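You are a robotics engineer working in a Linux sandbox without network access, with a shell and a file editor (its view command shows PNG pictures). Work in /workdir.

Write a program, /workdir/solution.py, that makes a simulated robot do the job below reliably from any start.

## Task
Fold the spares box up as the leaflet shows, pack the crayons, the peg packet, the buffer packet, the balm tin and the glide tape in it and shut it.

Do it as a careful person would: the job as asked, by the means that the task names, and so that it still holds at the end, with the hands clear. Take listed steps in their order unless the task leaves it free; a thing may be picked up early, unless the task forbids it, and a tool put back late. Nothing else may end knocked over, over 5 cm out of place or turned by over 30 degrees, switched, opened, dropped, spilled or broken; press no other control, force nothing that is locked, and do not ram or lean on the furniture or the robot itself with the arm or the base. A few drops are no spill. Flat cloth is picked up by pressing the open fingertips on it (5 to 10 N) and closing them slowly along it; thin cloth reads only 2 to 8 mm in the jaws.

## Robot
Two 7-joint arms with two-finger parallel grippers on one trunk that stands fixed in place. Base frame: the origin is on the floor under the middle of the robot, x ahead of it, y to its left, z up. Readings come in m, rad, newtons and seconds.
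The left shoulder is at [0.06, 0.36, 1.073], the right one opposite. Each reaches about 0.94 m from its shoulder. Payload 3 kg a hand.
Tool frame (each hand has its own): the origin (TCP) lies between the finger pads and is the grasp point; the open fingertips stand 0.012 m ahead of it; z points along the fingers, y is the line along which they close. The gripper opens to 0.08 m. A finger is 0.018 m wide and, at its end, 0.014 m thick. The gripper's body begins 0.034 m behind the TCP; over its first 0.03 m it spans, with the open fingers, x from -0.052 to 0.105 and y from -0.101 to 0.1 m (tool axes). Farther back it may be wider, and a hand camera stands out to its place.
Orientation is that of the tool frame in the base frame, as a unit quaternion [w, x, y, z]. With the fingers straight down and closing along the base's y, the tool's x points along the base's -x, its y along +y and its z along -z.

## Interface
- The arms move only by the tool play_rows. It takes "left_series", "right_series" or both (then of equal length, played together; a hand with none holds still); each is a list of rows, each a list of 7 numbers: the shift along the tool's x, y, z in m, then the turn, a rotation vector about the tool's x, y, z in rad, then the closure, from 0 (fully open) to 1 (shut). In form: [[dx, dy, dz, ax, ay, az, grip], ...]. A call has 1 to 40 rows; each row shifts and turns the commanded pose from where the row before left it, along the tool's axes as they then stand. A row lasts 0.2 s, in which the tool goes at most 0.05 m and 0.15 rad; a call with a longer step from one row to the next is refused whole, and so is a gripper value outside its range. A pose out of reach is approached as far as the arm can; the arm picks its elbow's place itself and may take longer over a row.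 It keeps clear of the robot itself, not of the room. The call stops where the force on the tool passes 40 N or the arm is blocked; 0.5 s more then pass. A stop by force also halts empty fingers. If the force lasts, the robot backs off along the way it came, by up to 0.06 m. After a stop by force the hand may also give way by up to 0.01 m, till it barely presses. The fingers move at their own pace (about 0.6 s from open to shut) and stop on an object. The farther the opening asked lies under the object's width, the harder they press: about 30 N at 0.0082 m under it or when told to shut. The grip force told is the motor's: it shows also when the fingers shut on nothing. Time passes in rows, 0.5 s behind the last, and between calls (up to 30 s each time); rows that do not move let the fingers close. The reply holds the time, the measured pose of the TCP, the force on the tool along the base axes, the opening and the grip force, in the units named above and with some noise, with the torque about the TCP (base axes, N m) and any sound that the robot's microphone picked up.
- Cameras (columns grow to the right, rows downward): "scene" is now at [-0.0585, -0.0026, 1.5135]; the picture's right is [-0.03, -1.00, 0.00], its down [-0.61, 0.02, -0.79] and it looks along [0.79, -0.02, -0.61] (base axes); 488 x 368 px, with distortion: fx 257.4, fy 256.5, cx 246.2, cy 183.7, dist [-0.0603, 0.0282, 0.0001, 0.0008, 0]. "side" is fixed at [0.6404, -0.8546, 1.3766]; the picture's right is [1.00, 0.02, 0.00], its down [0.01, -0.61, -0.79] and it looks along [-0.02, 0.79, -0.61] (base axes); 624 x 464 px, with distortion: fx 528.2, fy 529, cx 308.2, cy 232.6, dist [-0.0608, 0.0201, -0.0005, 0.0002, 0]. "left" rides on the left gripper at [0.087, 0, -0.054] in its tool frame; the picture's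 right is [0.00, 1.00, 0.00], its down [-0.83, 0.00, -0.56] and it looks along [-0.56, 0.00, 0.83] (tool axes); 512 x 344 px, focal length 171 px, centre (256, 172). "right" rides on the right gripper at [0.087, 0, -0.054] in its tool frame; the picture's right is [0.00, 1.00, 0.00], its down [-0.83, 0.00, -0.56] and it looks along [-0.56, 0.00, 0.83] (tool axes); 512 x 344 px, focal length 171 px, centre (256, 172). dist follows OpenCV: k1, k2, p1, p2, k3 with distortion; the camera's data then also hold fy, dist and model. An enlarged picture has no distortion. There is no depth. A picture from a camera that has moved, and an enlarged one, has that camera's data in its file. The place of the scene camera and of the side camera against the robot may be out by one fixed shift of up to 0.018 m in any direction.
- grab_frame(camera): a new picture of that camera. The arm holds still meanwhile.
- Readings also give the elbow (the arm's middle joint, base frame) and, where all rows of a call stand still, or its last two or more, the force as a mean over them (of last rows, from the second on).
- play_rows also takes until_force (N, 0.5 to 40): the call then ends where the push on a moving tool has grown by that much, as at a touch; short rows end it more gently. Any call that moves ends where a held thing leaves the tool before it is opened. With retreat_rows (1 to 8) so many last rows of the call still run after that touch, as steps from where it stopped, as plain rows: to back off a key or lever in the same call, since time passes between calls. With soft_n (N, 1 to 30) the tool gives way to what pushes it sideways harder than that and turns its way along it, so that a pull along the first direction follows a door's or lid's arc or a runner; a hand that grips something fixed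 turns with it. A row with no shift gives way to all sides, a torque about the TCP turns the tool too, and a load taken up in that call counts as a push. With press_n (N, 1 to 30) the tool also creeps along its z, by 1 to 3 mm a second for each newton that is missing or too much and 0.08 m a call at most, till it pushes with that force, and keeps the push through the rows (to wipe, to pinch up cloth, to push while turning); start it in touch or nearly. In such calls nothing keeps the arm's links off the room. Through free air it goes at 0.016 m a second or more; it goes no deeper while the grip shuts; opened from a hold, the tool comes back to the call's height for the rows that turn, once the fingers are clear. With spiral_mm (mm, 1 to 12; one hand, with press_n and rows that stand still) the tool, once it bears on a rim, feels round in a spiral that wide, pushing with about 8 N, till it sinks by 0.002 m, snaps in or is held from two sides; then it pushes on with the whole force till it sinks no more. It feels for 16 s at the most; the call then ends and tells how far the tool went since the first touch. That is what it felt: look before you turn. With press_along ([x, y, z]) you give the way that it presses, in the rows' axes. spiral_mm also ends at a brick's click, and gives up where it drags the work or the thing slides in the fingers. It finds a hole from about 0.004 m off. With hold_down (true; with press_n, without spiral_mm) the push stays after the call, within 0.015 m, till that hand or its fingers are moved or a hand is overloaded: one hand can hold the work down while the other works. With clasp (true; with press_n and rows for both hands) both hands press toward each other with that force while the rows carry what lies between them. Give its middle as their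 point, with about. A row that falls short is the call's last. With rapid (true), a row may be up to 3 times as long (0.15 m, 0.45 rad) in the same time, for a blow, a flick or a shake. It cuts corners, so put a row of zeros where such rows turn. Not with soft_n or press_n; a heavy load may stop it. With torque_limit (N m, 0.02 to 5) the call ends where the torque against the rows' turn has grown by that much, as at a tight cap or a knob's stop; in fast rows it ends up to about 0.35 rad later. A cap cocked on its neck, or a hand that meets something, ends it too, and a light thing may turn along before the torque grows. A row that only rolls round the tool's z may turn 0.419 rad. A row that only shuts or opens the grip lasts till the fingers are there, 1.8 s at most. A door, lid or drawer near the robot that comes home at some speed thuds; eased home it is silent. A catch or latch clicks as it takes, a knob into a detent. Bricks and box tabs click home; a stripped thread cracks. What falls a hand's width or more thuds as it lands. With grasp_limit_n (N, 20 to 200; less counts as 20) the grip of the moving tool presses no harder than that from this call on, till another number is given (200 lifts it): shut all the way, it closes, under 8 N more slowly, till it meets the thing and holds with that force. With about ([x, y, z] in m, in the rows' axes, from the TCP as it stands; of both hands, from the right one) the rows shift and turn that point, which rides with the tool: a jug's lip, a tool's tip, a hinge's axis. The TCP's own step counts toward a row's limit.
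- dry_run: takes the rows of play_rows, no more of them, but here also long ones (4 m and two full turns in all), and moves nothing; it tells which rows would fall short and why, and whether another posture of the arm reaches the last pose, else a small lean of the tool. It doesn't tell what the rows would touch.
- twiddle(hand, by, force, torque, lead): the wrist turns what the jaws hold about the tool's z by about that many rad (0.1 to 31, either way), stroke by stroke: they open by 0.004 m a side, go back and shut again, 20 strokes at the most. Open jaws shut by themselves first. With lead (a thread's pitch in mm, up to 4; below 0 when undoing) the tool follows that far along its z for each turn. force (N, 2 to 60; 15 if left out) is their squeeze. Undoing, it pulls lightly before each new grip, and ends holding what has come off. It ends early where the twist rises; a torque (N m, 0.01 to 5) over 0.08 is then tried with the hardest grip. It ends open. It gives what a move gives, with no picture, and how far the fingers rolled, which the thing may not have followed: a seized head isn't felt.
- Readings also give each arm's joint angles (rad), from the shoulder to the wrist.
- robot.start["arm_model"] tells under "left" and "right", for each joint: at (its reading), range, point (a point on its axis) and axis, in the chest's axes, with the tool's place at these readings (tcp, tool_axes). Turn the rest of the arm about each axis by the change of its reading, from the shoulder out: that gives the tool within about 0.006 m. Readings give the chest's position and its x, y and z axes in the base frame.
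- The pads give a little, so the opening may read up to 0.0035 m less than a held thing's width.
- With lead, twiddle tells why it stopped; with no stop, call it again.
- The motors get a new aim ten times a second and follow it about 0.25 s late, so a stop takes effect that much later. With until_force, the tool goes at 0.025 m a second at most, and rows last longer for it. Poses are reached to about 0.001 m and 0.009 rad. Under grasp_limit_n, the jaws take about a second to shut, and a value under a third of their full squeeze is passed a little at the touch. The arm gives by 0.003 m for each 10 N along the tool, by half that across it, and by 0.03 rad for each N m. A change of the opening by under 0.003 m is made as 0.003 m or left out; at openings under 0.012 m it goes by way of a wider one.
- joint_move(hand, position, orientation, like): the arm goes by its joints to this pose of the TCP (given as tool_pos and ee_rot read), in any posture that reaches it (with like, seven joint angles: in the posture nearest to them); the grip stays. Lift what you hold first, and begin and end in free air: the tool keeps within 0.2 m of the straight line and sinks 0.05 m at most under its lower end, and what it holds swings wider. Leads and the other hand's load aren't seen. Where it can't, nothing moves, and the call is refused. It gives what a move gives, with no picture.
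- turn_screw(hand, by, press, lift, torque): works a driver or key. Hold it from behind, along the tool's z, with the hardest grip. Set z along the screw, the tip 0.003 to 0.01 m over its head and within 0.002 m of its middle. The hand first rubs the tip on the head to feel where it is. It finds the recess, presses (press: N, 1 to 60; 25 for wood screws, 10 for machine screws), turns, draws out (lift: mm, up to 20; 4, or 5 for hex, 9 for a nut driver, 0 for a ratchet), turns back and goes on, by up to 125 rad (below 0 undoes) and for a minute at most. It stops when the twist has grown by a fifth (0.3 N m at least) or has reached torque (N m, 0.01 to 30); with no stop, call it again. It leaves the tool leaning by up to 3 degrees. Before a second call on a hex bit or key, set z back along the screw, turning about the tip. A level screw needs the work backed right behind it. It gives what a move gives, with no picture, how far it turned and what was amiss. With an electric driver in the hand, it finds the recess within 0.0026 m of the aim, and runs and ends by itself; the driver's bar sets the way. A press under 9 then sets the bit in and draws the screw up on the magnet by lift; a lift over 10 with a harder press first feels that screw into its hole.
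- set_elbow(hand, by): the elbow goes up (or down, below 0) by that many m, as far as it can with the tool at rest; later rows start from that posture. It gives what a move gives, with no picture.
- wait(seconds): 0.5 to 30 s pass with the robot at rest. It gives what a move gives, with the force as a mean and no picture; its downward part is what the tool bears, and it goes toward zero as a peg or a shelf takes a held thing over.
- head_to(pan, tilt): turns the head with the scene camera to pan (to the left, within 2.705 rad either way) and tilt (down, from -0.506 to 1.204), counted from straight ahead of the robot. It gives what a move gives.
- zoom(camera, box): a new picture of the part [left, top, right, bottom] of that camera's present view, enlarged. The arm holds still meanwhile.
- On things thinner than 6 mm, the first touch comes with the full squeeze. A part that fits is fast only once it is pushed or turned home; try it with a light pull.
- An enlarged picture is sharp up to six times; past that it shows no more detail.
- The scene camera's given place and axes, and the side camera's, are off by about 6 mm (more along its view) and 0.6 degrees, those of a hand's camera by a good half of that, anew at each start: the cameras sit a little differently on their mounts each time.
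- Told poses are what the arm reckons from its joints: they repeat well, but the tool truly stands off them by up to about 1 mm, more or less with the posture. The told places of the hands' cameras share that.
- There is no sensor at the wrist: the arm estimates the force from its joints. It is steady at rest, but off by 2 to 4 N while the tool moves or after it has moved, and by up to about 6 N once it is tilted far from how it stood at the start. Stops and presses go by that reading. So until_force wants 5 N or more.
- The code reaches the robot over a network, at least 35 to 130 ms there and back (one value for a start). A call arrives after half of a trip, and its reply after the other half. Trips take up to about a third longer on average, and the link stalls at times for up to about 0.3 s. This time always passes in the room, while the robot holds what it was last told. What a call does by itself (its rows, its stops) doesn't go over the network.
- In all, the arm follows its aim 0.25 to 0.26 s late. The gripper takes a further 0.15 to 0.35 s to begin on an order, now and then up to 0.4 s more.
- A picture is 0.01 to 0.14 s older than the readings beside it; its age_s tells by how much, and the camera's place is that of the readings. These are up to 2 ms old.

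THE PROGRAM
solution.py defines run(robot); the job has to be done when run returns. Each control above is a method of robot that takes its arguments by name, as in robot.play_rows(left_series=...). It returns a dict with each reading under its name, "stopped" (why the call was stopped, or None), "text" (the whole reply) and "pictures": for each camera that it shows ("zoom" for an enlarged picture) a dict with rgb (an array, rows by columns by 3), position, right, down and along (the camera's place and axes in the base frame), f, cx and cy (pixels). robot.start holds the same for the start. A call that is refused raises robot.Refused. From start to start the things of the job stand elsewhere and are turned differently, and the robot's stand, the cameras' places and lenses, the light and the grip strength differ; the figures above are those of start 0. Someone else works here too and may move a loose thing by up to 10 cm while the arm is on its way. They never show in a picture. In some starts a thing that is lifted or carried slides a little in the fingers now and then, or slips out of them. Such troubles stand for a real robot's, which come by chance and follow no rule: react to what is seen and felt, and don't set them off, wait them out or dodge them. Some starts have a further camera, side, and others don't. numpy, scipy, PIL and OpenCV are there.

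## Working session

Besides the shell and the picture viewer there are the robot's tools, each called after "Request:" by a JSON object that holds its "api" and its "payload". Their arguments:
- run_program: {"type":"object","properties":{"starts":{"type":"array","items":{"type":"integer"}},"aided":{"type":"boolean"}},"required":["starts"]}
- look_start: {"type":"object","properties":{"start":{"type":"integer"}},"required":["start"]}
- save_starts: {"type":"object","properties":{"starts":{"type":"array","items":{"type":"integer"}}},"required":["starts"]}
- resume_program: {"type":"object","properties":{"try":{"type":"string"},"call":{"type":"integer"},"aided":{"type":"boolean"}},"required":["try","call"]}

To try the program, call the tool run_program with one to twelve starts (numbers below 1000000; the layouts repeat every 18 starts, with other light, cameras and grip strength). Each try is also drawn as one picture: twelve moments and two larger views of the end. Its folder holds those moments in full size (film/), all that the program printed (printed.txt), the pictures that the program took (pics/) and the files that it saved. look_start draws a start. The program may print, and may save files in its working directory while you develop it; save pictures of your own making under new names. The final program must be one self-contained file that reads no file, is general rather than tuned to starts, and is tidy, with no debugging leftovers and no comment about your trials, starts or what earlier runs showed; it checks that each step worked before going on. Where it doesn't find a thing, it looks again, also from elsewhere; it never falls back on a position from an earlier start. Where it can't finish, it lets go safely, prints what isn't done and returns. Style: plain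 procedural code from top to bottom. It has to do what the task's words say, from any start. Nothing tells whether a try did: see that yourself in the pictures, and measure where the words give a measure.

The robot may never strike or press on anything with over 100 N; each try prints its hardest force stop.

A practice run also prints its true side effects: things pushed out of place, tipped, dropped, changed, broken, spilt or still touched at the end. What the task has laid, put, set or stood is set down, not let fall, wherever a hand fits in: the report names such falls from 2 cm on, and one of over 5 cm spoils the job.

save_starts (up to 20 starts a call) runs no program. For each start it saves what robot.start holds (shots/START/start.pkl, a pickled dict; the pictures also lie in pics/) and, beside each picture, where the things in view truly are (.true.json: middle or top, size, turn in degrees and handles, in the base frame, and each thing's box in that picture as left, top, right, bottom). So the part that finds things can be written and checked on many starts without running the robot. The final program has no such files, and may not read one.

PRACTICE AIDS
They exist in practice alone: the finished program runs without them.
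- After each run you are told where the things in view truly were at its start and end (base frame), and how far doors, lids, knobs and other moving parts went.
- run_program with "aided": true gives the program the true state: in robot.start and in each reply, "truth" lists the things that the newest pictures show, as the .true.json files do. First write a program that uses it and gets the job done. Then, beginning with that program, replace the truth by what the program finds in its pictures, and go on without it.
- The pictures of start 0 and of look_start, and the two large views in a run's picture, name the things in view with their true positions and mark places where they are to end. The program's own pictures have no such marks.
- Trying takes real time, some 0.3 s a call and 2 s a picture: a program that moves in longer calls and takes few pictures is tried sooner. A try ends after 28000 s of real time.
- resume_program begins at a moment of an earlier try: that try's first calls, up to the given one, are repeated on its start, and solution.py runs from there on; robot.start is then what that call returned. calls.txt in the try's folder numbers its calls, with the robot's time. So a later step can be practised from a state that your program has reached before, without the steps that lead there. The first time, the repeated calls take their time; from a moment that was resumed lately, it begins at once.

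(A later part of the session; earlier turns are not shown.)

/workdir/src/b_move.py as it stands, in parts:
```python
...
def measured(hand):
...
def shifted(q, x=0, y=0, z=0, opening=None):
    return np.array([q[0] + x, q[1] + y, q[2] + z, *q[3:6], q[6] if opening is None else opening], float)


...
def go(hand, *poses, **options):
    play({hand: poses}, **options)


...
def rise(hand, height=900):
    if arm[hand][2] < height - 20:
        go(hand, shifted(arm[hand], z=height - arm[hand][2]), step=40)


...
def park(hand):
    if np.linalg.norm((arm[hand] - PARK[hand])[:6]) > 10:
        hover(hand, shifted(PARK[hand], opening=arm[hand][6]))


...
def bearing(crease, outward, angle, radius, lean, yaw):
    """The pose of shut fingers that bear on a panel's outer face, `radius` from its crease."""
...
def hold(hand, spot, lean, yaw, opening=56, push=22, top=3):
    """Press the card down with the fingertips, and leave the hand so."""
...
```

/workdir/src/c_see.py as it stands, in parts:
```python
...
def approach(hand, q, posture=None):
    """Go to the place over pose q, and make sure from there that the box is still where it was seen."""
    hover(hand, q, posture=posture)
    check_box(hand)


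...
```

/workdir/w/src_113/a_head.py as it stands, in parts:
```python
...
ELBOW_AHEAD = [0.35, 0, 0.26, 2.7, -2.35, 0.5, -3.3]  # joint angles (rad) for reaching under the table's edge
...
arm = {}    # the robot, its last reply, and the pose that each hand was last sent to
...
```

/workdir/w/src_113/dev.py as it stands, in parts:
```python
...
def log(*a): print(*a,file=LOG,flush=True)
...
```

```bash
cd /workdir && cat runs/114_start115/log.txt | sed -e 's/ STATE.*//' -e 's/  */ /g' | cut -c1-200; tail -30 solution.py | cut -c1-200
```

```text
.#122 hover>by_joints L z247.9 w79.8 q[-32 -26 34 153 18 51 -13] F [ 0. -0. -1.] [-0. 0. -1.] eFf-15 sF88 eFb-18
.#123 hover>grip R z208.1 w0.0 q[ 9 22 0 103 2 67 8] F [-0. -0. -1.] [-0. 0. -1.] 
.#124 hover>by_joints R z147.6 w0.0 q[ 17 -7 12 158 -141 23 -194] F [-0. -1. -0.] [ 0. -2. -0.] 
CHECK right dev_run 402 433 [0.5 0.1 0. ]
.#126 R z-27.9 w0.0 q[ 16 30 15 151 -154 52 -182] F [-1. -0. 0.] [-1. -3. -0.] 
.#127 hover>grip L z248.0 w69.9 q[-32 -26 34 153 18 51 -13] F [-1. 0. -0.] [-1. -2. -0.] 
.#128 hover>by_joints L z147.7 w69.9 q[ 39 39 1 88 -6 48 -135] F [-1. 1. -1.] [-1. -3. -1.] 
CHECK left hold 296 317 [ 0.2 -0.4 0. ]
.#130 hold L z16.6 w69.9 q[ 38 53 1 85 -8 37 -133] F [-0. -0. 0.] [-1. -2. -1.] 
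.#131 hold L z6.7 w69.9 q[ 38 54 1 85 -8 37 -133] F [ 0. -1. -0.] [-1. -2. -1.] 
.#132 hold L z3.6 w69.9 q[ 39 54 0 85 -7 36 -134] F [-3. 4. 11.] [-2. -1. -2.] 
.#133 hold L z3.6 w69.9 q[ 39 54 0 85 -7 36 -134] F [ 0. 1. 16.] [-2. -1. -1.] 
.#134 hold L z3.5 w69.9 q[ 39 54 0 85 -7 36 -134] F [-1. 1. 21.] [-2. -1. -1.] 
.#135 R z31.5 w0.0 q[ 13 23 13 142 -153 36 -188] F [-1. 2. 21.] [-6. -3. -0.] sN94
.#136 R z31.2 w0.0 q[ 13 24 13 141 -153 36 -188] F [-0. 1. 21.] [-5. -4. -0.] sN99
A 104 [625.5 -89.8 755.5] [0.6, -0.121, 0.741] [[0.593, 0.098, 0.741], [0.606, -0.29, 0.742], [0.698, -0.118, 0.767]]
.#137 R z31.7 w0.0 q[ 13 24 13 141 -153 36 -189] F [ 1. 1. 22.] [-5. -4. 0.] sN104
A 108 [625.5 -89.8 755.5] [0.601, -0.121, 0.741] [[0.593, 0.098, 0.741], [0.606, -0.29, 0.742], [0.698, -0.118, 0.767]]
.#138 R z30.8 w0.0 q[ 13 24 13 140 -153 35 -189] F [ 1. 1. 22.] [-6. -2. -1.] sN108
A 112 [625.5 -89.8 755.5] [0.601, -0.121, 0.741] [[0.593, 0.098, 0.741], [0.606, -0.29, 0.742], [0.698, -0.118, 0.767]]
.#139 R z30.3 w0.0 q[ 13 25 13 140 -153 35 -189] F [ 1. 1. 22.] [-7. -2. -0.] sN112
A 116 [625.5 -89.8 755.5] [0.601, -0.121, 0.741] [[0.593, 0.098, 0.741], [0.606, -0.29, 0.742], [0.698, -0.118, 0.767]]
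.#140 R z28.2 w0.0 q[ 13 25 13 139 -153 35 -189] F [ 1. 0. 22.] [-6. -4. -0.] sN117
A 120 [625.5 -89.8 755.5] [0.601, -0.121, 0.741] [[0.593, 0.098, 0.741], [0.606, -0.29, 0.742], [0.698, -0.118, 0.767]]
.#141 R z29.1 w0.0 q[ 13 25 12 139 -153 34 -189] F [ 1. 1. 22.] [-7. -1. -2.] sN122
A 124 [625.6 -89.8 755.5] [0.601, -0.121, 0.741] [[0.593, 0.098, 0.741], [0.606, -0.29, 0.742], [0.698, -0.118, 0.767]]
.#142 R z29.5 w0.0 q[ 13 25 12 138 -153 34 -189] F [ 1. 1. 22.] [-6. -2. -1.] sN126
A 128 [625.6 -89.8 755.5] [0.601, -0.121, 0.741] [[0.593, 0.098, 0.741], [0.606, -0.29, 0.742], [0.698, -0.118, 0.767]]
.#143 R z29.6 w0.0 q[ 13 26 12 137 -153 34 -189] F [ 1. 0. 22.] [-5. -3. -1.] sN130
A 132 [625.6 -89.8 755.5] [0.601, -0.121, 0.741] [[0.593, 0.098, 0.741], [0.606, -0.29, 0.742], [0.698, -0.117, 0.767]]
.#144 R z29.8 w0.0 q[ 13 26 12 136 -153 33 -190] F [ 2. 0. 22.] [-8. -4. -1.] sN133
A 136 [625.6 -89.8 755.5] [0.601, -0.121, 0.741] [[0.593, 0.098, 0.741], [0.606, -0.29, 0.742], [0.698, -0.117, 0.767]]
.#145 R z29.4 w0.0 q[ 13 26 12 136 -153 33 -190] F [ 2. 0. 22.] [-10. -2. -1.] 
A 140 [625.7 -89.7 755.5] [0.601, -0.121, 0.741] [[0.593, 0.098, 0.741], [0.606, -0.29, 0.742], [0.698, -0.117, 0.767]]
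!#146 R z30.6 w0.0 q[ 13 26 12 136 -153 33 -190] F [ 0. -0. -0.] [-3. -3. 2.] stopped in row 1 (left hand): the force on the tool passed its limit at 40 N (the readings are from after the stop); the c
FAILED stopped in row 1 (left hand): the force on the tool passed its limit at 40 N (the readings are from after the stop); the commanded pose is now the measured one
    if skip(what): return
    D['watch']='shutting' in what
    log(f"STEP {what} #{D['n']} STATE",repr((dump_world(),{h:arm[h].round(2).tolist() for h in HANDS}))); _work(what,*a)
_pack=pack
def pack(name):
    if skip('pack '+name): return
    D['dump']=1; log(f"STEP pack {name} #{D['n']} STATE",repr((dump_world(),{h:arm[h].round(2).tolist() for h in HANDS}))); return _pack(name)
_run=run
def run(robot):
    _run(Spy(robot)); log('END',{k:(np.array(v[1]['centre'])*1000,v[1]['tilt']) for k,v in D['T'].items() if k in THINGS})
USE_TRUTH=False

def mark(what): log(f"STEP {what} #{D['n']} STATE",repr((dump_world(),{h:arm[h].round(2).tolist() for h in HANDS})))
def dev_run():
    park('left')
    hand, crease, width, top, lean, holder = 'right', np.array([-96, -30, 1.5]), 51.5, 152, (48, 6), ('left', (28, 30), (6, 0), -180, 70, 26)
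    def pose(angle): return bearing(crease, (-1, 0), angle, width - 11, lean, 0)
    outside = shifted(pose(-25), x=-40)
    approach(hand, outside, ELBOW_AHEAD)
    go(hand, outside, step=40)
    hold(*holder)
    go(hand, pose(-25), *map(pose, np.linspace(-10, 98, 9)), step=6)
    for a in range(104,153,4):
        go(hand,pose(a),step=6); log('A',a,measured('left')[:3],D['T']['spares box'][1]['centre'],[D['T'][k][1]['centre'] for k in ('spares box lid','spares box inner wall','spares box right side')])
def run(robot):
    w,a=({'floor': 0.0, 'front wall': 0.0, 'wall top': 0.0, 'inner wall': 0.0, 'back wall': 0.0, 'lid': 0.0, 'flap': 0.0, 'near side': 0.0, 'near wing': 0.0, 'near front ear': 0.0, 'near back ear': 0.
    D['n']=121; world.update(w,doubt=0); world.setdefault('sizes',{k:v[0] for k,v in THINGS.items()}); world.setdefault('latched',w['inner wall']>90); world['things']={k:np.array(v) for k,v in w.get('
    for t in robot.start.get('truth',[]): D['T'][t['name']]=(D['n'],t)
    try: dev_run()
    except Failed as e: log('FAILED',e)
```

```bash
cd /workdir && ls runs/113_start115 | head -20; cat runs/113_start115/printed.txt | head; ./R 113_start115 'folding the near side' vis <<'E'
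park('left')
hand, crease, width, top, lean, holder = 'right', np.array([-96, -30, 1.5]), 51.5, 152, (48, 6), ('left', (28, 30), (6, 0), -180, 70, 26)
def pose(angle): return bearing(crease, (-1, 0), angle, width - 11, lean, 0)
outside = shifted(pose(-25), x=-40)
approach(hand, outside, ELBOW_AHEAD)
go(hand, outside, step=40)
hold(*holder)
go(hand, pose(-25), *map(pose, np.linspace(-10, 98, 9)), step=6)
go('left', shifted(arm['left'], z=3.5), step=2)
for k in range(4):
    go(hand, *map(pose, np.linspace(111, top, 4)), step=6)
    log('A',measured('left')[:3],D['T']['spares box'][1]['centre'])
    go(hand, *map(pose, np.linspace(top, 98, 4)), step=8)
E
```

```text
calls.txt
fall_gli_612.pkl
film
film.png
log.txt
pics
printed.txt
solution.py
thing30_483.pkl
thing31_487.pkl
thing32_501.pkl
thing33_504.pkl
thing34_508.pkl
thing35_522.pkl
thing36_525.pkl
thing37_529.pkl
thing38_543.pkl
thing39_546.pkl
thing40_550.pkl
thing41_564.pkl
Broke off while folding the near side: stopped in row 34 (left hand): the force on the tool passed its limit at 40 N (the readings are from after the stop); the commanded pose is now the measured one
Broke off while folding the near side: stopped in row 34 (left hand): the force on the tool passed its limit at 40 N (the readings are from after the stop); the commanded pose is now the measured one
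Broke off while packing the glide tape: stopped in row 1 (right hand): the held thing left the tool; the commanded pose is now the measured one
113_start115 121
```

Request:
{"api": "resume_program", "payload": {"try": "113_start115", "call": 121, "aided": true}}

```text
start 115: the program ran to its end; ended at 256 s after 18 calls; force stops 1, the hardest at 40 N; side effects: spares box is still touched; spares box left side is still touched; picture: runs/115_start115/film.png
truly, at the start (base frame, m): spares box middle [0.701, -0.064, 0.741], turned -11.0 degrees; crayons middle [0.607, 0.269, 0.749], turned 17.0 degrees; spares box inside top [0.701, -0.062, 0.743], turned -11.0 degrees; peg packet middle [0.769, 0.369, 0.75], turned -107.0 degrees; buffer packet middle [0.581, -0.399, 0.749], turned -119.0 degrees; balm tin middle [0.734, -0.379, 0.75], turned -53.0 degrees; glide tape middle [0.845, -0.39, 0.749], turned -103.0 degrees; spares box left front ear middle [0.56, -0.151, 0.741], turned to -0.0 degrees (shut 90.0, open 0.0); spares box inner wall middle [0.669, -0.23, 0.741], turned to -0.0 degrees (shut 90.0, open 0.0); spares box wall top middle [0.675, -0.202, 0.741], turned to -0.0 degrees (shut 90.0, open 0.0); spares box left back ear middle [0.602, 0.069, 0.741], turned to 0.0 degrees (shut 90.0, open 0.0); spares box front wall middle [0.68, -0.174, 0.741], turned to -0.0 degrees (shut 90.0, open 0.0); spares box left lid wing middle [0.633, 0.176, 0.741], turned to 0.0 degrees (shut 90.0, open 0.0); spares box left side middle [0.581, -0.041, 0.741], turned to 0.0 degrees (shut 90.0, open 0.0); spares box back wall middle [0.722, 0.047, 0.741], turned to -0.0 degrees (shut 90.0, open 0.0); spares box lid middle [0.742,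 0.152, 0.741], turned to 0.0 degrees (shut 90.0, open 0.0)
truly, at the end (base frame, m): spares box middle [0.606, -0.119, 0.741], turned 4.0 degrees; crayons middle [0.599, 0.271, 0.749], turned 19.0 degrees; spares box inside top [0.606, -0.117, 0.743], turned 4.0 degrees; peg packet middle [0.769, 0.369, 0.75], turned -107.0 degrees; buffer packet middle [0.581, -0.399, 0.749], turned -119.0 degrees; balm tin middle [0.734, -0.379, 0.75], turned -53.0 degrees; glide tape middle [0.845, -0.39, 0.749], turned -103.0 degrees; spares box left side middle [0.527, -0.124, 0.76], turned to 133.8 degrees (shut 90.0, open 0.0); spares box right side middle [0.703, -0.112, 0.767], turned to 88.3 degrees (shut 90.0, open 0.0); spares box back wall middle [0.598, -0.007, 0.742], turned to 0.0 degrees (shut 90.0, open 0.0); spares box left front ear middle [0.535, -0.237, 0.76], turned to -0.8 degrees (shut 90.0, open 0.0); spares box right back ear middle [0.704, -0.001, 0.767], turned to -18.3 degrees (shut 90.0, open 0.0); spares box front wall middle [0.614, -0.231, 0.742], turned to 0.1 degrees (shut 90.0, open 0.0); spares box left back ear middle [0.519, -0.013, 0.76], turned to -0.8 degrees (shut 90.0, open 0.0); spares box wall top middle [0.616, -0.26, 0.742], turned to 0.0 degrees (shut 90.0, open 0.0); spares box right front ear middle [0.719, -0.222, 0.767], turned to -15.0 degrees (shut 90.0, open 0.0)
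truly, parts that move: spares box left front ear turns from 90 (shut) to 0 (open) degrees: -0 at the start, -9 to -0 on the way, -0.8 at the end; spares box inner wall turns from 90 (shut) to 0 (open) degrees: -0 at the start, -0 to -0 on the way, 0 at the end; spares box wall top turns from 90 (shut) to 0 (open) degrees: -0 at the start, -0 to -0 on the way, 0 at the end; spares box left back ear turns from 90 (shut) to 0 (open) degrees: 0 at the start, -9 to 0 on the way, -0.8 at the end; spares box front wall turns from 90 (shut) to 0 (open) degrees: -0 at the start, -0 to 0.1 on the way, 0.1 at the end; spares box left lid wing turns from 90 (shut) to 0 (open) degrees: 0 at the start, 0 to 0 on the way, 0 at the end; spares box left side turns from 90 (shut) to 0 (open) degrees: 0 at the start, 0 to 139.7 on the way, 133.8 at the end; spares box back wall turns from 90 (shut) to 0 (open) degrees: -0 at the start, -0 to -0 on the way, 0 at the end
```

```bash
cd /workdir && n=$(ls runs | sort | tail -1); cat runs/$n/log.txt | sed -e 's/ STATE.*//' -e 's/  */ /g' | cut -c1-200 | tail -20
```

```text
.#122 hover>by_joints L z248.5 w79.8 q[-32 -26 34 152 18 51 -13] F [-0. -0. -2.] [-0. -0. -1.] eFf-15 sF88 eFb-18
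.#123 hover>grip R z208.0 w0.0 q[ 9 22 0 103 2 67 8] F [-0. -0. -2.] [-0. -0. -1.] 
.#124 hover>by_joints R z148.1 w0.0 q[ 17 -7 12 158 -141 23 -195] F [ 1. -1. -0.] [-1. -2. -1.] 
CHECK right dev_run 401 433 [-0. -0.1 -0. ]
.#126 R z-28.8 w0.0 q[ 16 30 15 151 -154 52 -182] F [ 0. -1. 0.] [-1. -2. 1.] 
.#127 hover>grip L z248.1 w69.9 q[-32 -26 33 152 18 51 -13] F [-1. -1. 0.] [-2. -2. 0.] 
.#128 hover>by_joints L z148.1 w69.9 q[ 39 39 1 88 -6 49 -135] F [-0. 1. -1.] [-1. -2. -1.] 
CHECK left hold 296 317 [-0.2 -0.4 -0. ]
.#130 hold L z16.5 w69.9 q[ 38 53 1 85 -8 38 -133] F [-0. 1. 0.] [-1. -2. -1.] 
.#131 hold L z6.4 w69.9 q[ 38 54 1 85 -8 37 -133] F [ 0. -0. 0.] [-1. -2. -1.] 
.#132 hold L z3.6 w69.6 q[ 38 54 1 85 -8 37 -133] F [-2. 0. 10.] [-1. -2. -1.] 
.#133 hold L z3.5 w69.6 q[ 39 54 0 85 -7 36 -134] F [-2. 0. 16.] [-2. -2. -1.] 
.#134 hold L z3.5 w69.6 q[ 39 54 0 85 -7 36 -134] F [ 0. 0. 20.] [-2. -2. -1.] 
.#135 R z32.3 w0.0 q[ 13 23 14 142 -153 36 -188] F [ 0. 1. 20.] [-6. -4. -1.] sN93
.#136 L z3.6 w69.6 q[ 39 54 0 85 -7 36 -134] F [ 3. -2. 15.] [-5. -4. -1.] 
.#137 R z27.4 w0.0 q[ 12 27 12 135 -154 32 -190] F [ 5. -1. 15.] [-14. -3. 4.] sN140 eNf-9 eNb-9
A [626.3 -88.9 755.7] [0.603, -0.12, 0.741]
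.#138 R z31.2 w0.0 q[ 14 23 13 142 -153 36 -188] F [ 5. -2. 15.] [-1. -2. -2.] sN90 eNf-1 eNb-1
!#139 R z28.0 w0.0 q[ 13 27 11 136 -154 33 -190] F [-0. -1. 0.] [-1. -1. 3.] sN134 stopped in row 9 (left hand): the force on the tool passed its limit at 40 N (the readings are from after the stop); 
FAILED stopped in row 9 (left hand): the force on the tool passed its limit at 40 N (the readings are from after the stop); the commanded pose is now the measured one
```

```bash
cd /workdir && ./R 113_start115 'folding the near side' vis <<'E'
park('left')
hand, crease, width, top, lean = 'right', np.array([-96, -30, 1.5]), 51.5, 152, (48, 6)
def pose(angle): return bearing(crease, (-1, 0), angle, width - 11, lean, 0)
outside = shifted(pose(-25), x=-40)
approach(hand, outside, ELBOW_AHEAD)
go(hand, outside, step=40)
hold('left', (28, 30), (6, 0), -180, 70, 26)
go(hand, pose(-25), *map(pose, np.linspace(-10, 98, 9)), step=6)
for holder in [('left', (28, 30), (6, 0), -180, 70, 26), ('left', (60, 30), (6, 0), -180, 70, 22), ('left', (28, 0), (6, 0), -180, 70, 22), ('left', (28, 30), (12, 0), -180, 70, 22)]:
    rise('left'); hold(*holder); held = arm['left'].copy(); n = ''
    for k in range(8):
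        try:
            go(hand, *map(pose, np.linspace(111, 148, 4)), step=6); n += '.'
        except Failed:
            n += 'X'; go('left', held, step=4)
        go(hand, *map(pose, np.linspace(125, 98, 3)), step=8)
    log('RESULT', holder, n, D['T']['spares box'][1]['centre'])
E
```

```text
113_start115 121
```

Request:
{"api": "resume_program", "payload": {"try": "113_start115", "call": 121, "aided": true}}

```text
start 115: the program ran to its end; ended at 250 s after 17 calls; force stops 0; side effects: none; picture: runs/116_start115/film.png
truly, at the start (base frame, m): spares box middle [0.701, -0.064, 0.741], turned -11.0 degrees; crayons middle [0.607, 0.269, 0.749], turned 17.0 degrees; spares box inside top [0.701, -0.062, 0.743], turned -11.0 degrees; peg packet middle [0.769, 0.369, 0.75], turned -107.0 degrees; buffer packet middle [0.581, -0.399, 0.749], turned -119.0 degrees; balm tin middle [0.734, -0.379, 0.75], turned -53.0 degrees; glide tape middle [0.845, -0.39, 0.749], turned -103.0 degrees; spares box left front ear middle [0.56, -0.151, 0.741], turned to -0.0 degrees (shut 90.0, open 0.0); spares box inner wall middle [0.669, -0.23, 0.741], turned to -0.0 degrees (shut 90.0, open 0.0); spares box wall top middle [0.675, -0.202, 0.741], turned to -0.0 degrees (shut 90.0, open 0.0); spares box left back ear middle [0.602, 0.069, 0.741], turned to 0.0 degrees (shut 90.0, open 0.0); spares box front wall middle [0.68, -0.174, 0.741], turned to -0.0 degrees (shut 90.0, open 0.0); spares box left lid wing middle [0.633, 0.176, 0.741], turned to 0.0 degrees (shut 90.0, open 0.0); spares box left side middle [0.581, -0.041, 0.741], turned to 0.0 degrees (shut 90.0, open 0.0); spares box back wall middle [0.722, 0.047, 0.741], turned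 to -0.0 degrees (shut 90.0, open 0.0); spares box lid middle [0.742, 0.152, 0.741], turned to 0.0 degrees (shut 90.0, open 0.0)
truly, at the end (base frame, m): spares box middle [0.638, -0.117, 0.742], turned 8.0 degrees; crayons middle [0.599, 0.271, 0.749], turned 19.0 degrees; spares box inside top [0.637, -0.115, 0.743], turned 8.0 degrees; peg packet middle [0.769, 0.369, 0.75], turned -107.0 degrees; buffer packet middle [0.581, -0.399, 0.749], turned -119.0 degrees; balm tin middle [0.734, -0.379, 0.75], turned -53.0 degrees; glide tape middle [0.845, -0.39, 0.749], turned -103.0 degrees; spares box left side middle [0.524, -0.133, 0.76], turned to 44.8 degrees (shut 90.0, open 0.0); spares box left front ear middle [0.539, -0.244, 0.759], turned to -0.1 degrees (shut 90.0, open 0.0); spares box left back ear middle [0.509, -0.022, 0.759], turned to -0.1 degrees (shut 90.0, open 0.0); spares box right side middle [0.734, -0.104, 0.767], turned to 88.2 degrees (shut 90.0, open 0.0); spares box back wall middle [0.622, -0.006, 0.742], turned to -0.0 degrees (shut 90.0, open 0.0); spares box front wall middle [0.653, -0.228, 0.742], turned to -0.0 degrees (shut 90.0, open 0.0); spares box right back ear middle [0.728, 0.007, 0.767], turned to -18.3 degrees (shut 90.0, open 0.0); spares box wall top middle [0.657, -0.257, 0.742], turned to 0.0 degrees (shut 90.0, open 0.0); spares box inner wall middle [0.661, -0.285, 0.742], turned to 0.0 degrees (shut 90.0, open 0.0)
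truly, parts that move: spares box left front ear turns from 90 (shut) to 0 (open) degrees: -0 at the start, -0.1 to -0 on the way, -0.1 at the end; spares box inner wall turns from 90 (shut) to 0 (open) degrees: -0 at the start, -0 to -0 on the way, 0 at the end; spares box wall top turns from 90 (shut) to 0 (open) degrees: -0 at the start, -0 to -0 on the way, 0 at the end; spares box left back ear turns from 90 (shut) to 0 (open) degrees: 0 at the start, -0.1 to 0 on the way, -0.1 at the end; spares box front wall turns from 90 (shut) to 0 (open) degrees: -0 at the start, -0 to -0 on the way, -0 at the end; spares box left lid wing turns from 90 (shut) to 0 (open) degrees: 0 at the start, 0 to 0 on the way, 0 at the end; spares box left side turns from 90 (shut) to 0 (open) degrees: 0 at the start, 0 to 92.9 on the way, 44.8 at the end; spares box back wall turns from 90 (shut) to 0 (open) degrees: -0 at the start, -0 to -0 on the way, -0 at the end
```

```bash
cd /workdir && n=$(ls runs | sort | tail -1); cat runs/$n/log.txt | sed -e 's/ STATE.*//' -e 's/  */ /g' | cut -c1-140 | grep -E 'RESULT|FAILED|^!'
```

```text
FAILED the box is not where it was
```

```bash
cd /workdir && ./R 113_start115 'folding the near side' vis <<'E'
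park('left')
hand, crease, width, top, lean = 'right', np.array([-96, -30, 1.5]), 51.5, 152, (48, 6)
def pose(angle): return bearing(crease, (-1, 0), angle, width - 11, lean, 0)
outside = shifted(pose(-25), x=-40)
approach(hand, outside, ELBOW_AHEAD)
go(hand, outside, step=40)
first = True
for holder in [('left', (28, 30), (6, 0), -180, 70, 26), ('left', (60, 30), (6, 0), -180, 70, 22), ('left', (28, 0), (6, 0), -180, 70, 22), ('left', (28, 30), (12, 0), -180, 70, 22)]:
    rise('left'); hold(*holder); held = arm['left'].copy(); n = ''
    if first: go(hand, pose(-25), *map(pose, np.linspace(-10, 98, 9)), step=6)
    else: go(hand, *map(pose, np.linspace(70, 98, 3)), step=6)
    first = False
    for k in range(8):
        try:
            go(hand, *map(pose, np.linspace(111, 148, 4)), step=6); n += '.'
        except Failed:
            n += 'X'; go('left', held, step=4)
        go(hand, *map(pose, np.linspace(125, 98, 3)), step=8)
    go(hand, pose(80), pose(60), step=8)
    log('RESULT', holder, n, D['T']['spares box'][1]['centre'])
E
```

```text
113_start115 121
```

Request:
{"api": "resume_program", "payload": {"try": "113_start115", "call": 121, "aided": true}}

```text
start 115: the program ran to its end; ended at 425 s after 117 calls; force stops 0; side effects: spares box is still touched; picture: runs/117_start115/film.png
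truly, at the start (base frame, m): spares box middle [0.701, -0.064, 0.741], turned -11.0 degrees; crayons middle [0.607, 0.269, 0.749], turned 17.0 degrees; spares box inside top [0.701, -0.062, 0.743], turned -11.0 degrees; peg packet middle [0.769, 0.369, 0.75], turned -107.0 degrees; buffer packet middle [0.581, -0.399, 0.749], turned -119.0 degrees; balm tin middle [0.734, -0.379, 0.75], turned -53.0 degrees; glide tape middle [0.845, -0.39, 0.749], turned -103.0 degrees; spares box left front ear middle [0.56, -0.151, 0.741], turned to -0.0 degrees (shut 90.0, open 0.0); spares box inner wall middle [0.669, -0.23, 0.741], turned to -0.0 degrees (shut 90.0, open 0.0); spares box wall top middle [0.675, -0.202, 0.741], turned to -0.0 degrees (shut 90.0, open 0.0); spares box left back ear middle [0.602, 0.069, 0.741], turned to 0.0 degrees (shut 90.0, open 0.0); spares box front wall middle [0.68, -0.174, 0.741], turned to -0.0 degrees (shut 90.0, open 0.0); spares box left lid wing middle [0.633, 0.176, 0.741], turned to 0.0 degrees (shut 90.0, open 0.0); spares box left side middle [0.581, -0.041, 0.741], turned to 0.0 degrees (shut 90.0, open 0.0); spares box back wall middle [0.722, 0.047, 0.741], turned to -0.0 degrees (shut 90.0, open 0.0); spares box lid middle [0.742, 0.152, 0.741], turned to 0.0 degrees (shut 90.0, open 0.0)
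truly, at the end (base frame, m): spares box middle [0.605, -0.119, 0.741], turned 5.0 degrees; crayons middle [0.599, 0.271, 0.749], turned 19.0 degrees; spares box inside top [0.605, -0.118, 0.743], turned 5.0 degrees; peg packet middle [0.769, 0.369, 0.75], turned -107.0 degrees; buffer packet middle [0.581, -0.399, 0.749], turned -119.0 degrees; balm tin middle [0.734, -0.379, 0.75], turned -53.0 degrees; glide tape middle [0.845, -0.39, 0.749], turned -103.0 degrees; spares box left side middle [0.504, -0.128, 0.767], turned to 79.6 degrees (shut 90.0, open 0.0); spares box right side middle [0.702, -0.111, 0.767], turned to 88.3 degrees (shut 90.0, open 0.0); spares box back wall middle [0.596, -0.007, 0.741], turned to 0.0 degrees (shut 90.0, open 0.0); spares box left front ear middle [0.513, -0.24, 0.766], turned to -1.2 degrees (shut 90.0, open 0.0); spares box right back ear middle [0.702, 0.0, 0.767], turned to -18.3 degrees (shut 90.0, open 0.0); spares box front wall middle [0.615, -0.231, 0.742], turned to 0.0 degrees (shut 90.0, open 0.0); spares box left back ear middle [0.494, -0.017, 0.766], turned to -1.2 degrees (shut 90.0, open 0.0); spares box right front ear middle [0.719, -0.222, 0.767], turned to -14.9 degrees (shut 90.0, open 0.0); spares box wall top middle [0.617, -0.26, 0.742], turned to 0.0 degrees (shut 90.0, open 0.0)
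truly, parts that move: spares box left front ear turns from 90 (shut) to 0 (open) degrees: -0 at the start, -5.1 to -0 on the way, -1.2 at the end; spares box inner wall turns from 90 (shut) to 0 (open) degrees: -0 at the start, -0 to -0 on the way, 0 at the end; spares box wall top turns from 90 (shut) to 0 (open) degrees: -0 at the start, -0 to -0 on the way, 0 at the end; spares box left back ear turns from 90 (shut) to 0 (open) degrees: 0 at the start, -5.1 to 0 on the way, -1.2 at the end; spares box front wall turns from 90 (shut) to 0 (open) degrees: -0 at the start, -0 to 0.1 on the way, 0 at the end; spares box left lid wing turns from 90 (shut) to 0 (open) degrees: 0 at the start, 0 to 0 on the way, 0 at the end; spares box left side turns from 90 (shut) to 0 (open) degrees: 0 at the start, 0 to 137.6 on the way, 79.6 at the end; spares box back wall turns from 90 (shut) to 0 (open) degrees: -0 at the start, -0 to 0.1 on the way, 0 at the end
```

```bash
cd /workdir && n=$(ls runs | sort | tail -1); cat runs/$n/log.txt | sed -e 's/ STATE.*//' -e 's/  */ /g' | cut -c1-140 | grep -E 'RESULT|FAILED|^!'
```

```text
RESULT ('left', (28, 30), (6, 0), -180, 70, 26) ........ [0.605, -0.121, 0.741]
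RESULT ('left', (60, 30), (6, 0), -180, 70, 22) ........ [0.606, -0.121, 0.741]
RESULT ('left', (28, 0), (6, 0), -180, 70, 22) ........ [0.606, -0.12, 0.741]
!#214 R z28.2 w0.0 q[ -7 29 30 139 -152 38 -199] F [-2. 1. 19.] [-5. -2. -1.] sN119 right hand out of reach, approached as far as the arm ca
!#217 R z28.4 w0.0 q[ -6 28 29 139 -152 38 -198] F [-2. 0. 19.] [-6. -3. -1.] sN118 right hand out of reach, approached as far as the arm ca
!#220 R z28.4 w0.0 q[ -7 29 30 139 -152 38 -199] F [-1. 0. 19.] [-6. -2. -2.] sN120 right hand out of reach, approached as far as the arm ca
!#223 R z27.7 w0.0 q[ -6 29 29 139 -152 38 -199] F [-1. 0. 19.] [-5. -3. -0.] sN119 right hand out of reach, approached as far as the arm ca
!#226 R z28.1 w0.0 q[ -7 29 30 139 -152 39 -199] F [-1. 0. 19.] [-5. -4. -1.] sN119 right hand out of reach, approached as far as the arm ca
!#229 R z27.9 w0.0 q[ -6 29 29 139 -152 38 -198] F [-1. 0. 19.] [-5. -4. -1.] sN118 right hand out of reach, approached as far as the arm ca
!#232 R z28.2 w0.0 q[ -6 29 29 139 -152 38 -199] F [-1. 0. 19.] [-5. -2. -1.] sN118 right hand out of reach, approached as far as the arm ca
!#235 R z28.7 w0.0 q[ -6 28 29 139 -152 38 -198] F [-1. 0. 19.] [-5. -3. -1.] sN118 right hand out of reach, approached as far as the arm ca
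RESULT ('left', (28, 30), (12, 0), -180, 70, 22) XXXXXXXX [0.605, -0.119, 0.741]
```

```bash
cd /workdir && ./R 113_start115 'folding the near side' vis <<'E'
park('left')
hand, crease, width, top, lean = 'right', np.array([-96, -30, 1.5]), 51.5, 152, (48, 6)
def pose(angle): return bearing(crease, (-1, 0), angle, width - 11, lean, 0)
outside = shifted(pose(-25), x=-40)
approach(hand, outside, ELBOW_AHEAD)
go(hand, outside, step=40)
first = True
for holder in [('left', (28, 30), (0, 0), -180, 70, 26), ('left', (28, 30), (6, 0), -180, 70, 26), ('left', (50, 30), (6, 0), -180, 70, 26), ('left', (28, 30), (6, 0), -180, 70, 26)]:
    rise('left'); hold(*holder); held = arm['left'].copy(); n = ''
    if first: go(hand, pose(-25), *map(pose, np.linspace(-10, 98, 9)), step=6)
    else: go(hand, *map(pose, np.linspace(70, 98, 3)), step=6)
    first = False
    for k in range(8):
        try:
            go(hand, *map(pose, np.linspace(111, 155, 4)), step=6); n += '.'
        except Failed:
            n += 'X'; go('left', held, step=4)
        go(hand, *map(pose, np.linspace(125, 98, 3)), step=8)
    go(hand, pose(80), pose(60), step=8)
    log('RESULT', holder, n, D['T']['spares box'][1]['centre'])
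E
```

```text
113_start115 121
```

Request:
{"api": "resume_program", "payload": {"try": "113_start115", "call": 121, "aided": true}}

```text
start 115: the program ran to its end; ended at 431 s after 110 calls; force stops 1, the hardest at 40 N; side effects: spares box is still touched; picture: runs/118_start115/film.png
truly, at the start (base frame, m): spares box middle [0.701, -0.064, 0.741], turned -11.0 degrees; crayons middle [0.607, 0.269, 0.749], turned 17.0 degrees; spares box inside top [0.701, -0.062, 0.743], turned -11.0 degrees; peg packet middle [0.769, 0.369, 0.75], turned -107.0 degrees; buffer packet middle [0.581, -0.399, 0.749], turned -119.0 degrees; balm tin middle [0.734, -0.379, 0.75], turned -53.0 degrees; glide tape middle [0.845, -0.39, 0.749], turned -103.0 degrees; spares box left front ear middle [0.56, -0.151, 0.741], turned to -0.0 degrees (shut 90.0, open 0.0); spares box inner wall middle [0.669, -0.23, 0.741], turned to -0.0 degrees (shut 90.0, open 0.0); spares box wall top middle [0.675, -0.202, 0.741], turned to -0.0 degrees (shut 90.0, open 0.0); spares box left back ear middle [0.602, 0.069, 0.741], turned to 0.0 degrees (shut 90.0, open 0.0); spares box front wall middle [0.68, -0.174, 0.741], turned to -0.0 degrees (shut 90.0, open 0.0); spares box left lid wing middle [0.633, 0.176, 0.741], turned to 0.0 degrees (shut 90.0, open 0.0); spares box left side middle [0.581, -0.041, 0.741], turned to 0.0 degrees (shut 90.0, open 0.0); spares box back wall middle [0.722, 0.047, 0.741], turned to -0.0 degrees (shut 90.0, open 0.0); spares box lid middle [0.742, 0.152, 0.741], turned to 0.0 degrees (shut 90.0, open 0.0)
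truly, at the end (base frame, m): spares box middle [0.608, -0.118, 0.741], turned 6.0 degrees; crayons middle [0.599, 0.271, 0.749], turned 19.0 degrees; spares box inside top [0.608, -0.116, 0.743], turned 6.0 degrees; peg packet middle [0.769, 0.369, 0.75], turned -107.0 degrees; buffer packet middle [0.581, -0.399, 0.749], turned -119.0 degrees; balm tin middle [0.734, -0.379, 0.75], turned -53.0 degrees; glide tape middle [0.845, -0.39, 0.749], turned -103.0 degrees; spares box left side middle [0.509, -0.129, 0.767], turned to 83.2 degrees (shut 90.0, open 0.0); spares box right side middle [0.705, -0.108, 0.767], turned to 88.2 degrees (shut 90.0, open 0.0); spares box back wall middle [0.596, -0.006, 0.741], turned to 0.0 degrees (shut 90.0, open 0.0); spares box left front ear middle [0.52, -0.241, 0.767], turned to -3.1 degrees (shut 90.0, open 0.0); spares box right back ear middle [0.702, 0.003, 0.767], turned to -18.3 degrees (shut 90.0, open 0.0); spares box left back ear middle [0.496, -0.018, 0.767], turned to -3.1 degrees (shut 90.0, open 0.0); spares box front wall middle [0.62, -0.23, 0.742], turned to 0.1 degrees (shut 90.0, open 0.0); spares box right front ear middle [0.724, -0.218, 0.767], turned to -14.9 degrees (shut 90.0, open 0.0); spares box wall top middle [0.623, -0.258, 0.742], turned to 0.0 degrees (shut 90.0, open 0.0)
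truly, parts that move: spares box left front ear turns from 90 (shut) to 0 (open) degrees: -0 at the start, -12.8 to -0 on the way, -3.1 at the end; spares box inner wall turns from 90 (shut) to 0 (open) degrees: -0 at the start, -0 to -0 on the way, 0 at the end; spares box wall top turns from 90 (shut) to 0 (open) degrees: -0 at the start, -0 to -0 on the way, 0 at the end; spares box left back ear turns from 90 (shut) to 0 (open) degrees: 0 at the start, -12.8 to 0 on the way, -3.1 at the end; spares box front wall turns from 90 (shut) to 0 (open) degrees: -0 at the start, -0 to 0.1 on the way, 0.1 at the end; spares box left lid wing turns from 90 (shut) to 0 (open) degrees: 0 at the start, 0 to 0 on the way, 0 at the end; spares box left side turns from 90 (shut) to 0 (open) degrees: 0 at the start, 0 to 141.6 on the way, 83.2 at the end; spares box back wall turns from 90 (shut) to 0 (open) degrees: -0 at the start, -0 to 0.2 on the way, 0 at the end
```

```bash
cd /workdir && n=$(ls runs | sort | tail -1); cat runs/$n/log.txt | sed -e 's/ STATE.*//' -e 's/  */ /g' | cut -c1-160 | grep -E 'RESULT|FAILED|^!|hold L'
```

```text
.#130 hold L z15.9 w69.9 q[ 36 55 4 80 -5 45 -137] F [-0. 1. 1.] [-1. -2. -1.] 
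.#131 hold L z5.9 w69.9 q[ 35 56 4 80 -5 45 -137] F [ 0. -1. 0.] [-1. -2. -1.] 
.#132 hold L z2.9 w69.6 q[ 35 56 4 80 -5 44 -137] F [-2. 0. 11.] [-1. -2. -1.] 
.#133 hold L z2.9 w69.6 q[ 35 56 4 80 -5 44 -137] F [-2. 0. 17.] [-1. -2. -1.] 
.#134 hold L z2.8 w69.6 q[ 37 56 2 80 -3 43 -137] F [-1. 1. 22.] [-1. -2. -1.] 
RESULT ('left', (28, 30), (0, 0), -180, 70, 26) ........ [0.605, -0.121, 0.741]
.#156 hold L z15.9 w69.9 q[ 39 53 1 85 -7 38 -134] F [-1. -1. -2.] [-0. -2. -1.] 
.#157 hold L z6.5 w69.9 q[ 39 54 1 85 -7 37 -134] F [-1. -0. 0.] [-0. -2. -1.] 
.#158 hold L z3.5 w69.9 q[ 39 54 1 85 -7 37 -134] F [-2. -1. 11.] [-0. -2. -1.] 
.#159 hold L z3.4 w69.9 q[ 39 54 1 85 -7 37 -134] F [-2. -1. 17.] [-0. -2. -1.] 
.#160 hold L z3.4 w69.9 q[ 39 54 0 85 -7 36 -134] F [-2. 0. 22.] [-0. -2. -1.] 
!#162 R z27.4 w0.0 q[ 12 27 12 136 -154 33 -190] F [ 1. -1. 1.] [-2. -3. 2.] sN135 stopped in row 10 (left hand): the force on the tool passed its limit at 40 N
RESULT ('left', (28, 30), (6, 0), -180, 70, 26) X....... [0.608, -0.12, 0.741]
.#183 hold L z15.7 w69.9 q[ 39 56 -1 80 -5 40 -136] F [-0. -1. -1.] [-2. -3. -1.] 
.#184 hold L z6.9 w69.9 q[ 39 57 -1 79 -5 40 -136] F [-1. -1. -0.] [-2. -3. -1.] 
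.#185 hold L z3.7 w69.9 q[ 39 57 -1 79 -5 39 -136] F [-2. 0. 11.] [-2. -3. -1.] 
.#186 hold L z3.6 w69.9 q[ 39 57 -1 79 -5 39 -136] F [-2. -0. 17.] [-2. -3. -1.] 
.#187 hold L z3.6 w69.9 q[ 39 57 -1 79 -5 39 -136] F [-1. 1. 22.] [-2. -3. -1.] 
RESULT ('left', (50, 30), (6, 0), -180, 70, 26) ........ [0.608, -0.119, 0.741]
.#209 hold L z16.4 w69.9 q[ 38 53 1 85 -7 38 -134] F [-1. -0. -1.] [-1. -2. -1.] 
.#210 hold L z6.8 w69.9 q[ 38 54 1 85 -8 37 -133] F [ 0. -1. -0.] [-1. -2. -1.] 
.#211 hold L z3.4 w69.9 q[ 38 54 1 85 -8 37 -133] F [-2. 2. 11.] [-1. -2. -1.] 
.#212 hold L z3.4 w69.9 q[ 38 54 1 85 -8 36 -133] F [-1. 1. 17.] [-1. -2. -1.] 
.#213 hold L z3.3 w69.9 q[ 38 54 1 85 -8 36 -133] F [-0. 0. 21.] [-1. -2. -1.] 
RESULT ('left', (28, 30), (6, 0), -180, 70, 26) ........ [0.608, -0.118, 0.741]
```

```bash
cd /workdir && ls runs | tail -3 && diff -rq src w/src_113; grep -n "def fold_near" -A18 src/d_fold.py | head -24
```

```text
116_start115
117_start115
118_start115
Files src/b_move.py and w/src_113/b_move.py differ
Files src/c_see.py and w/src_113/c_see.py differ
126:def fold_near(name, hand, crease, width, top, lean, holder):
127-    """Bend a panel that stands over the table's edge up from below."""
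128-    def pose(angle):
129-        return bearing(crease, (-1, 0), angle, width - 11, lean, 0)
130-
131-    outside = shifted(pose(-25), x=-40)
132-    approach(hand, outside, ELBOW_AHEAD)
133-    go(hand, outside, step=40)
134-    hold(*holder)
135-    go(hand, pose(-25), *map(pose, np.linspace(-10, top, 13)), step=6)
136-    crease_for(hand, [-sin(top), 0, -cos(top)])
137-    go(hand, *map(pose, np.linspace(top, 60, 6)), step=8)
138-    rise(holder[0])
139-    go(holder[0], shifted(arm[holder[0]], y=90 * SIDE[holder[0]], z=50))
140-    go(hand, shifted(arm[hand], x=-20))
141-    rise(hand)
142-    world[name] = 0.59 * top
143-
144-
--
152:def fold_near_side():
153-    park('left')
154-    fold_near('near side', 'right', np.array([-96, -30, 1.5]), 51.5, 152, (48, 6), ('left', (28, 30), (6, 0), -180, 70, 26))
155-    world['near front ear'] = world['near back ear'] = -19
```

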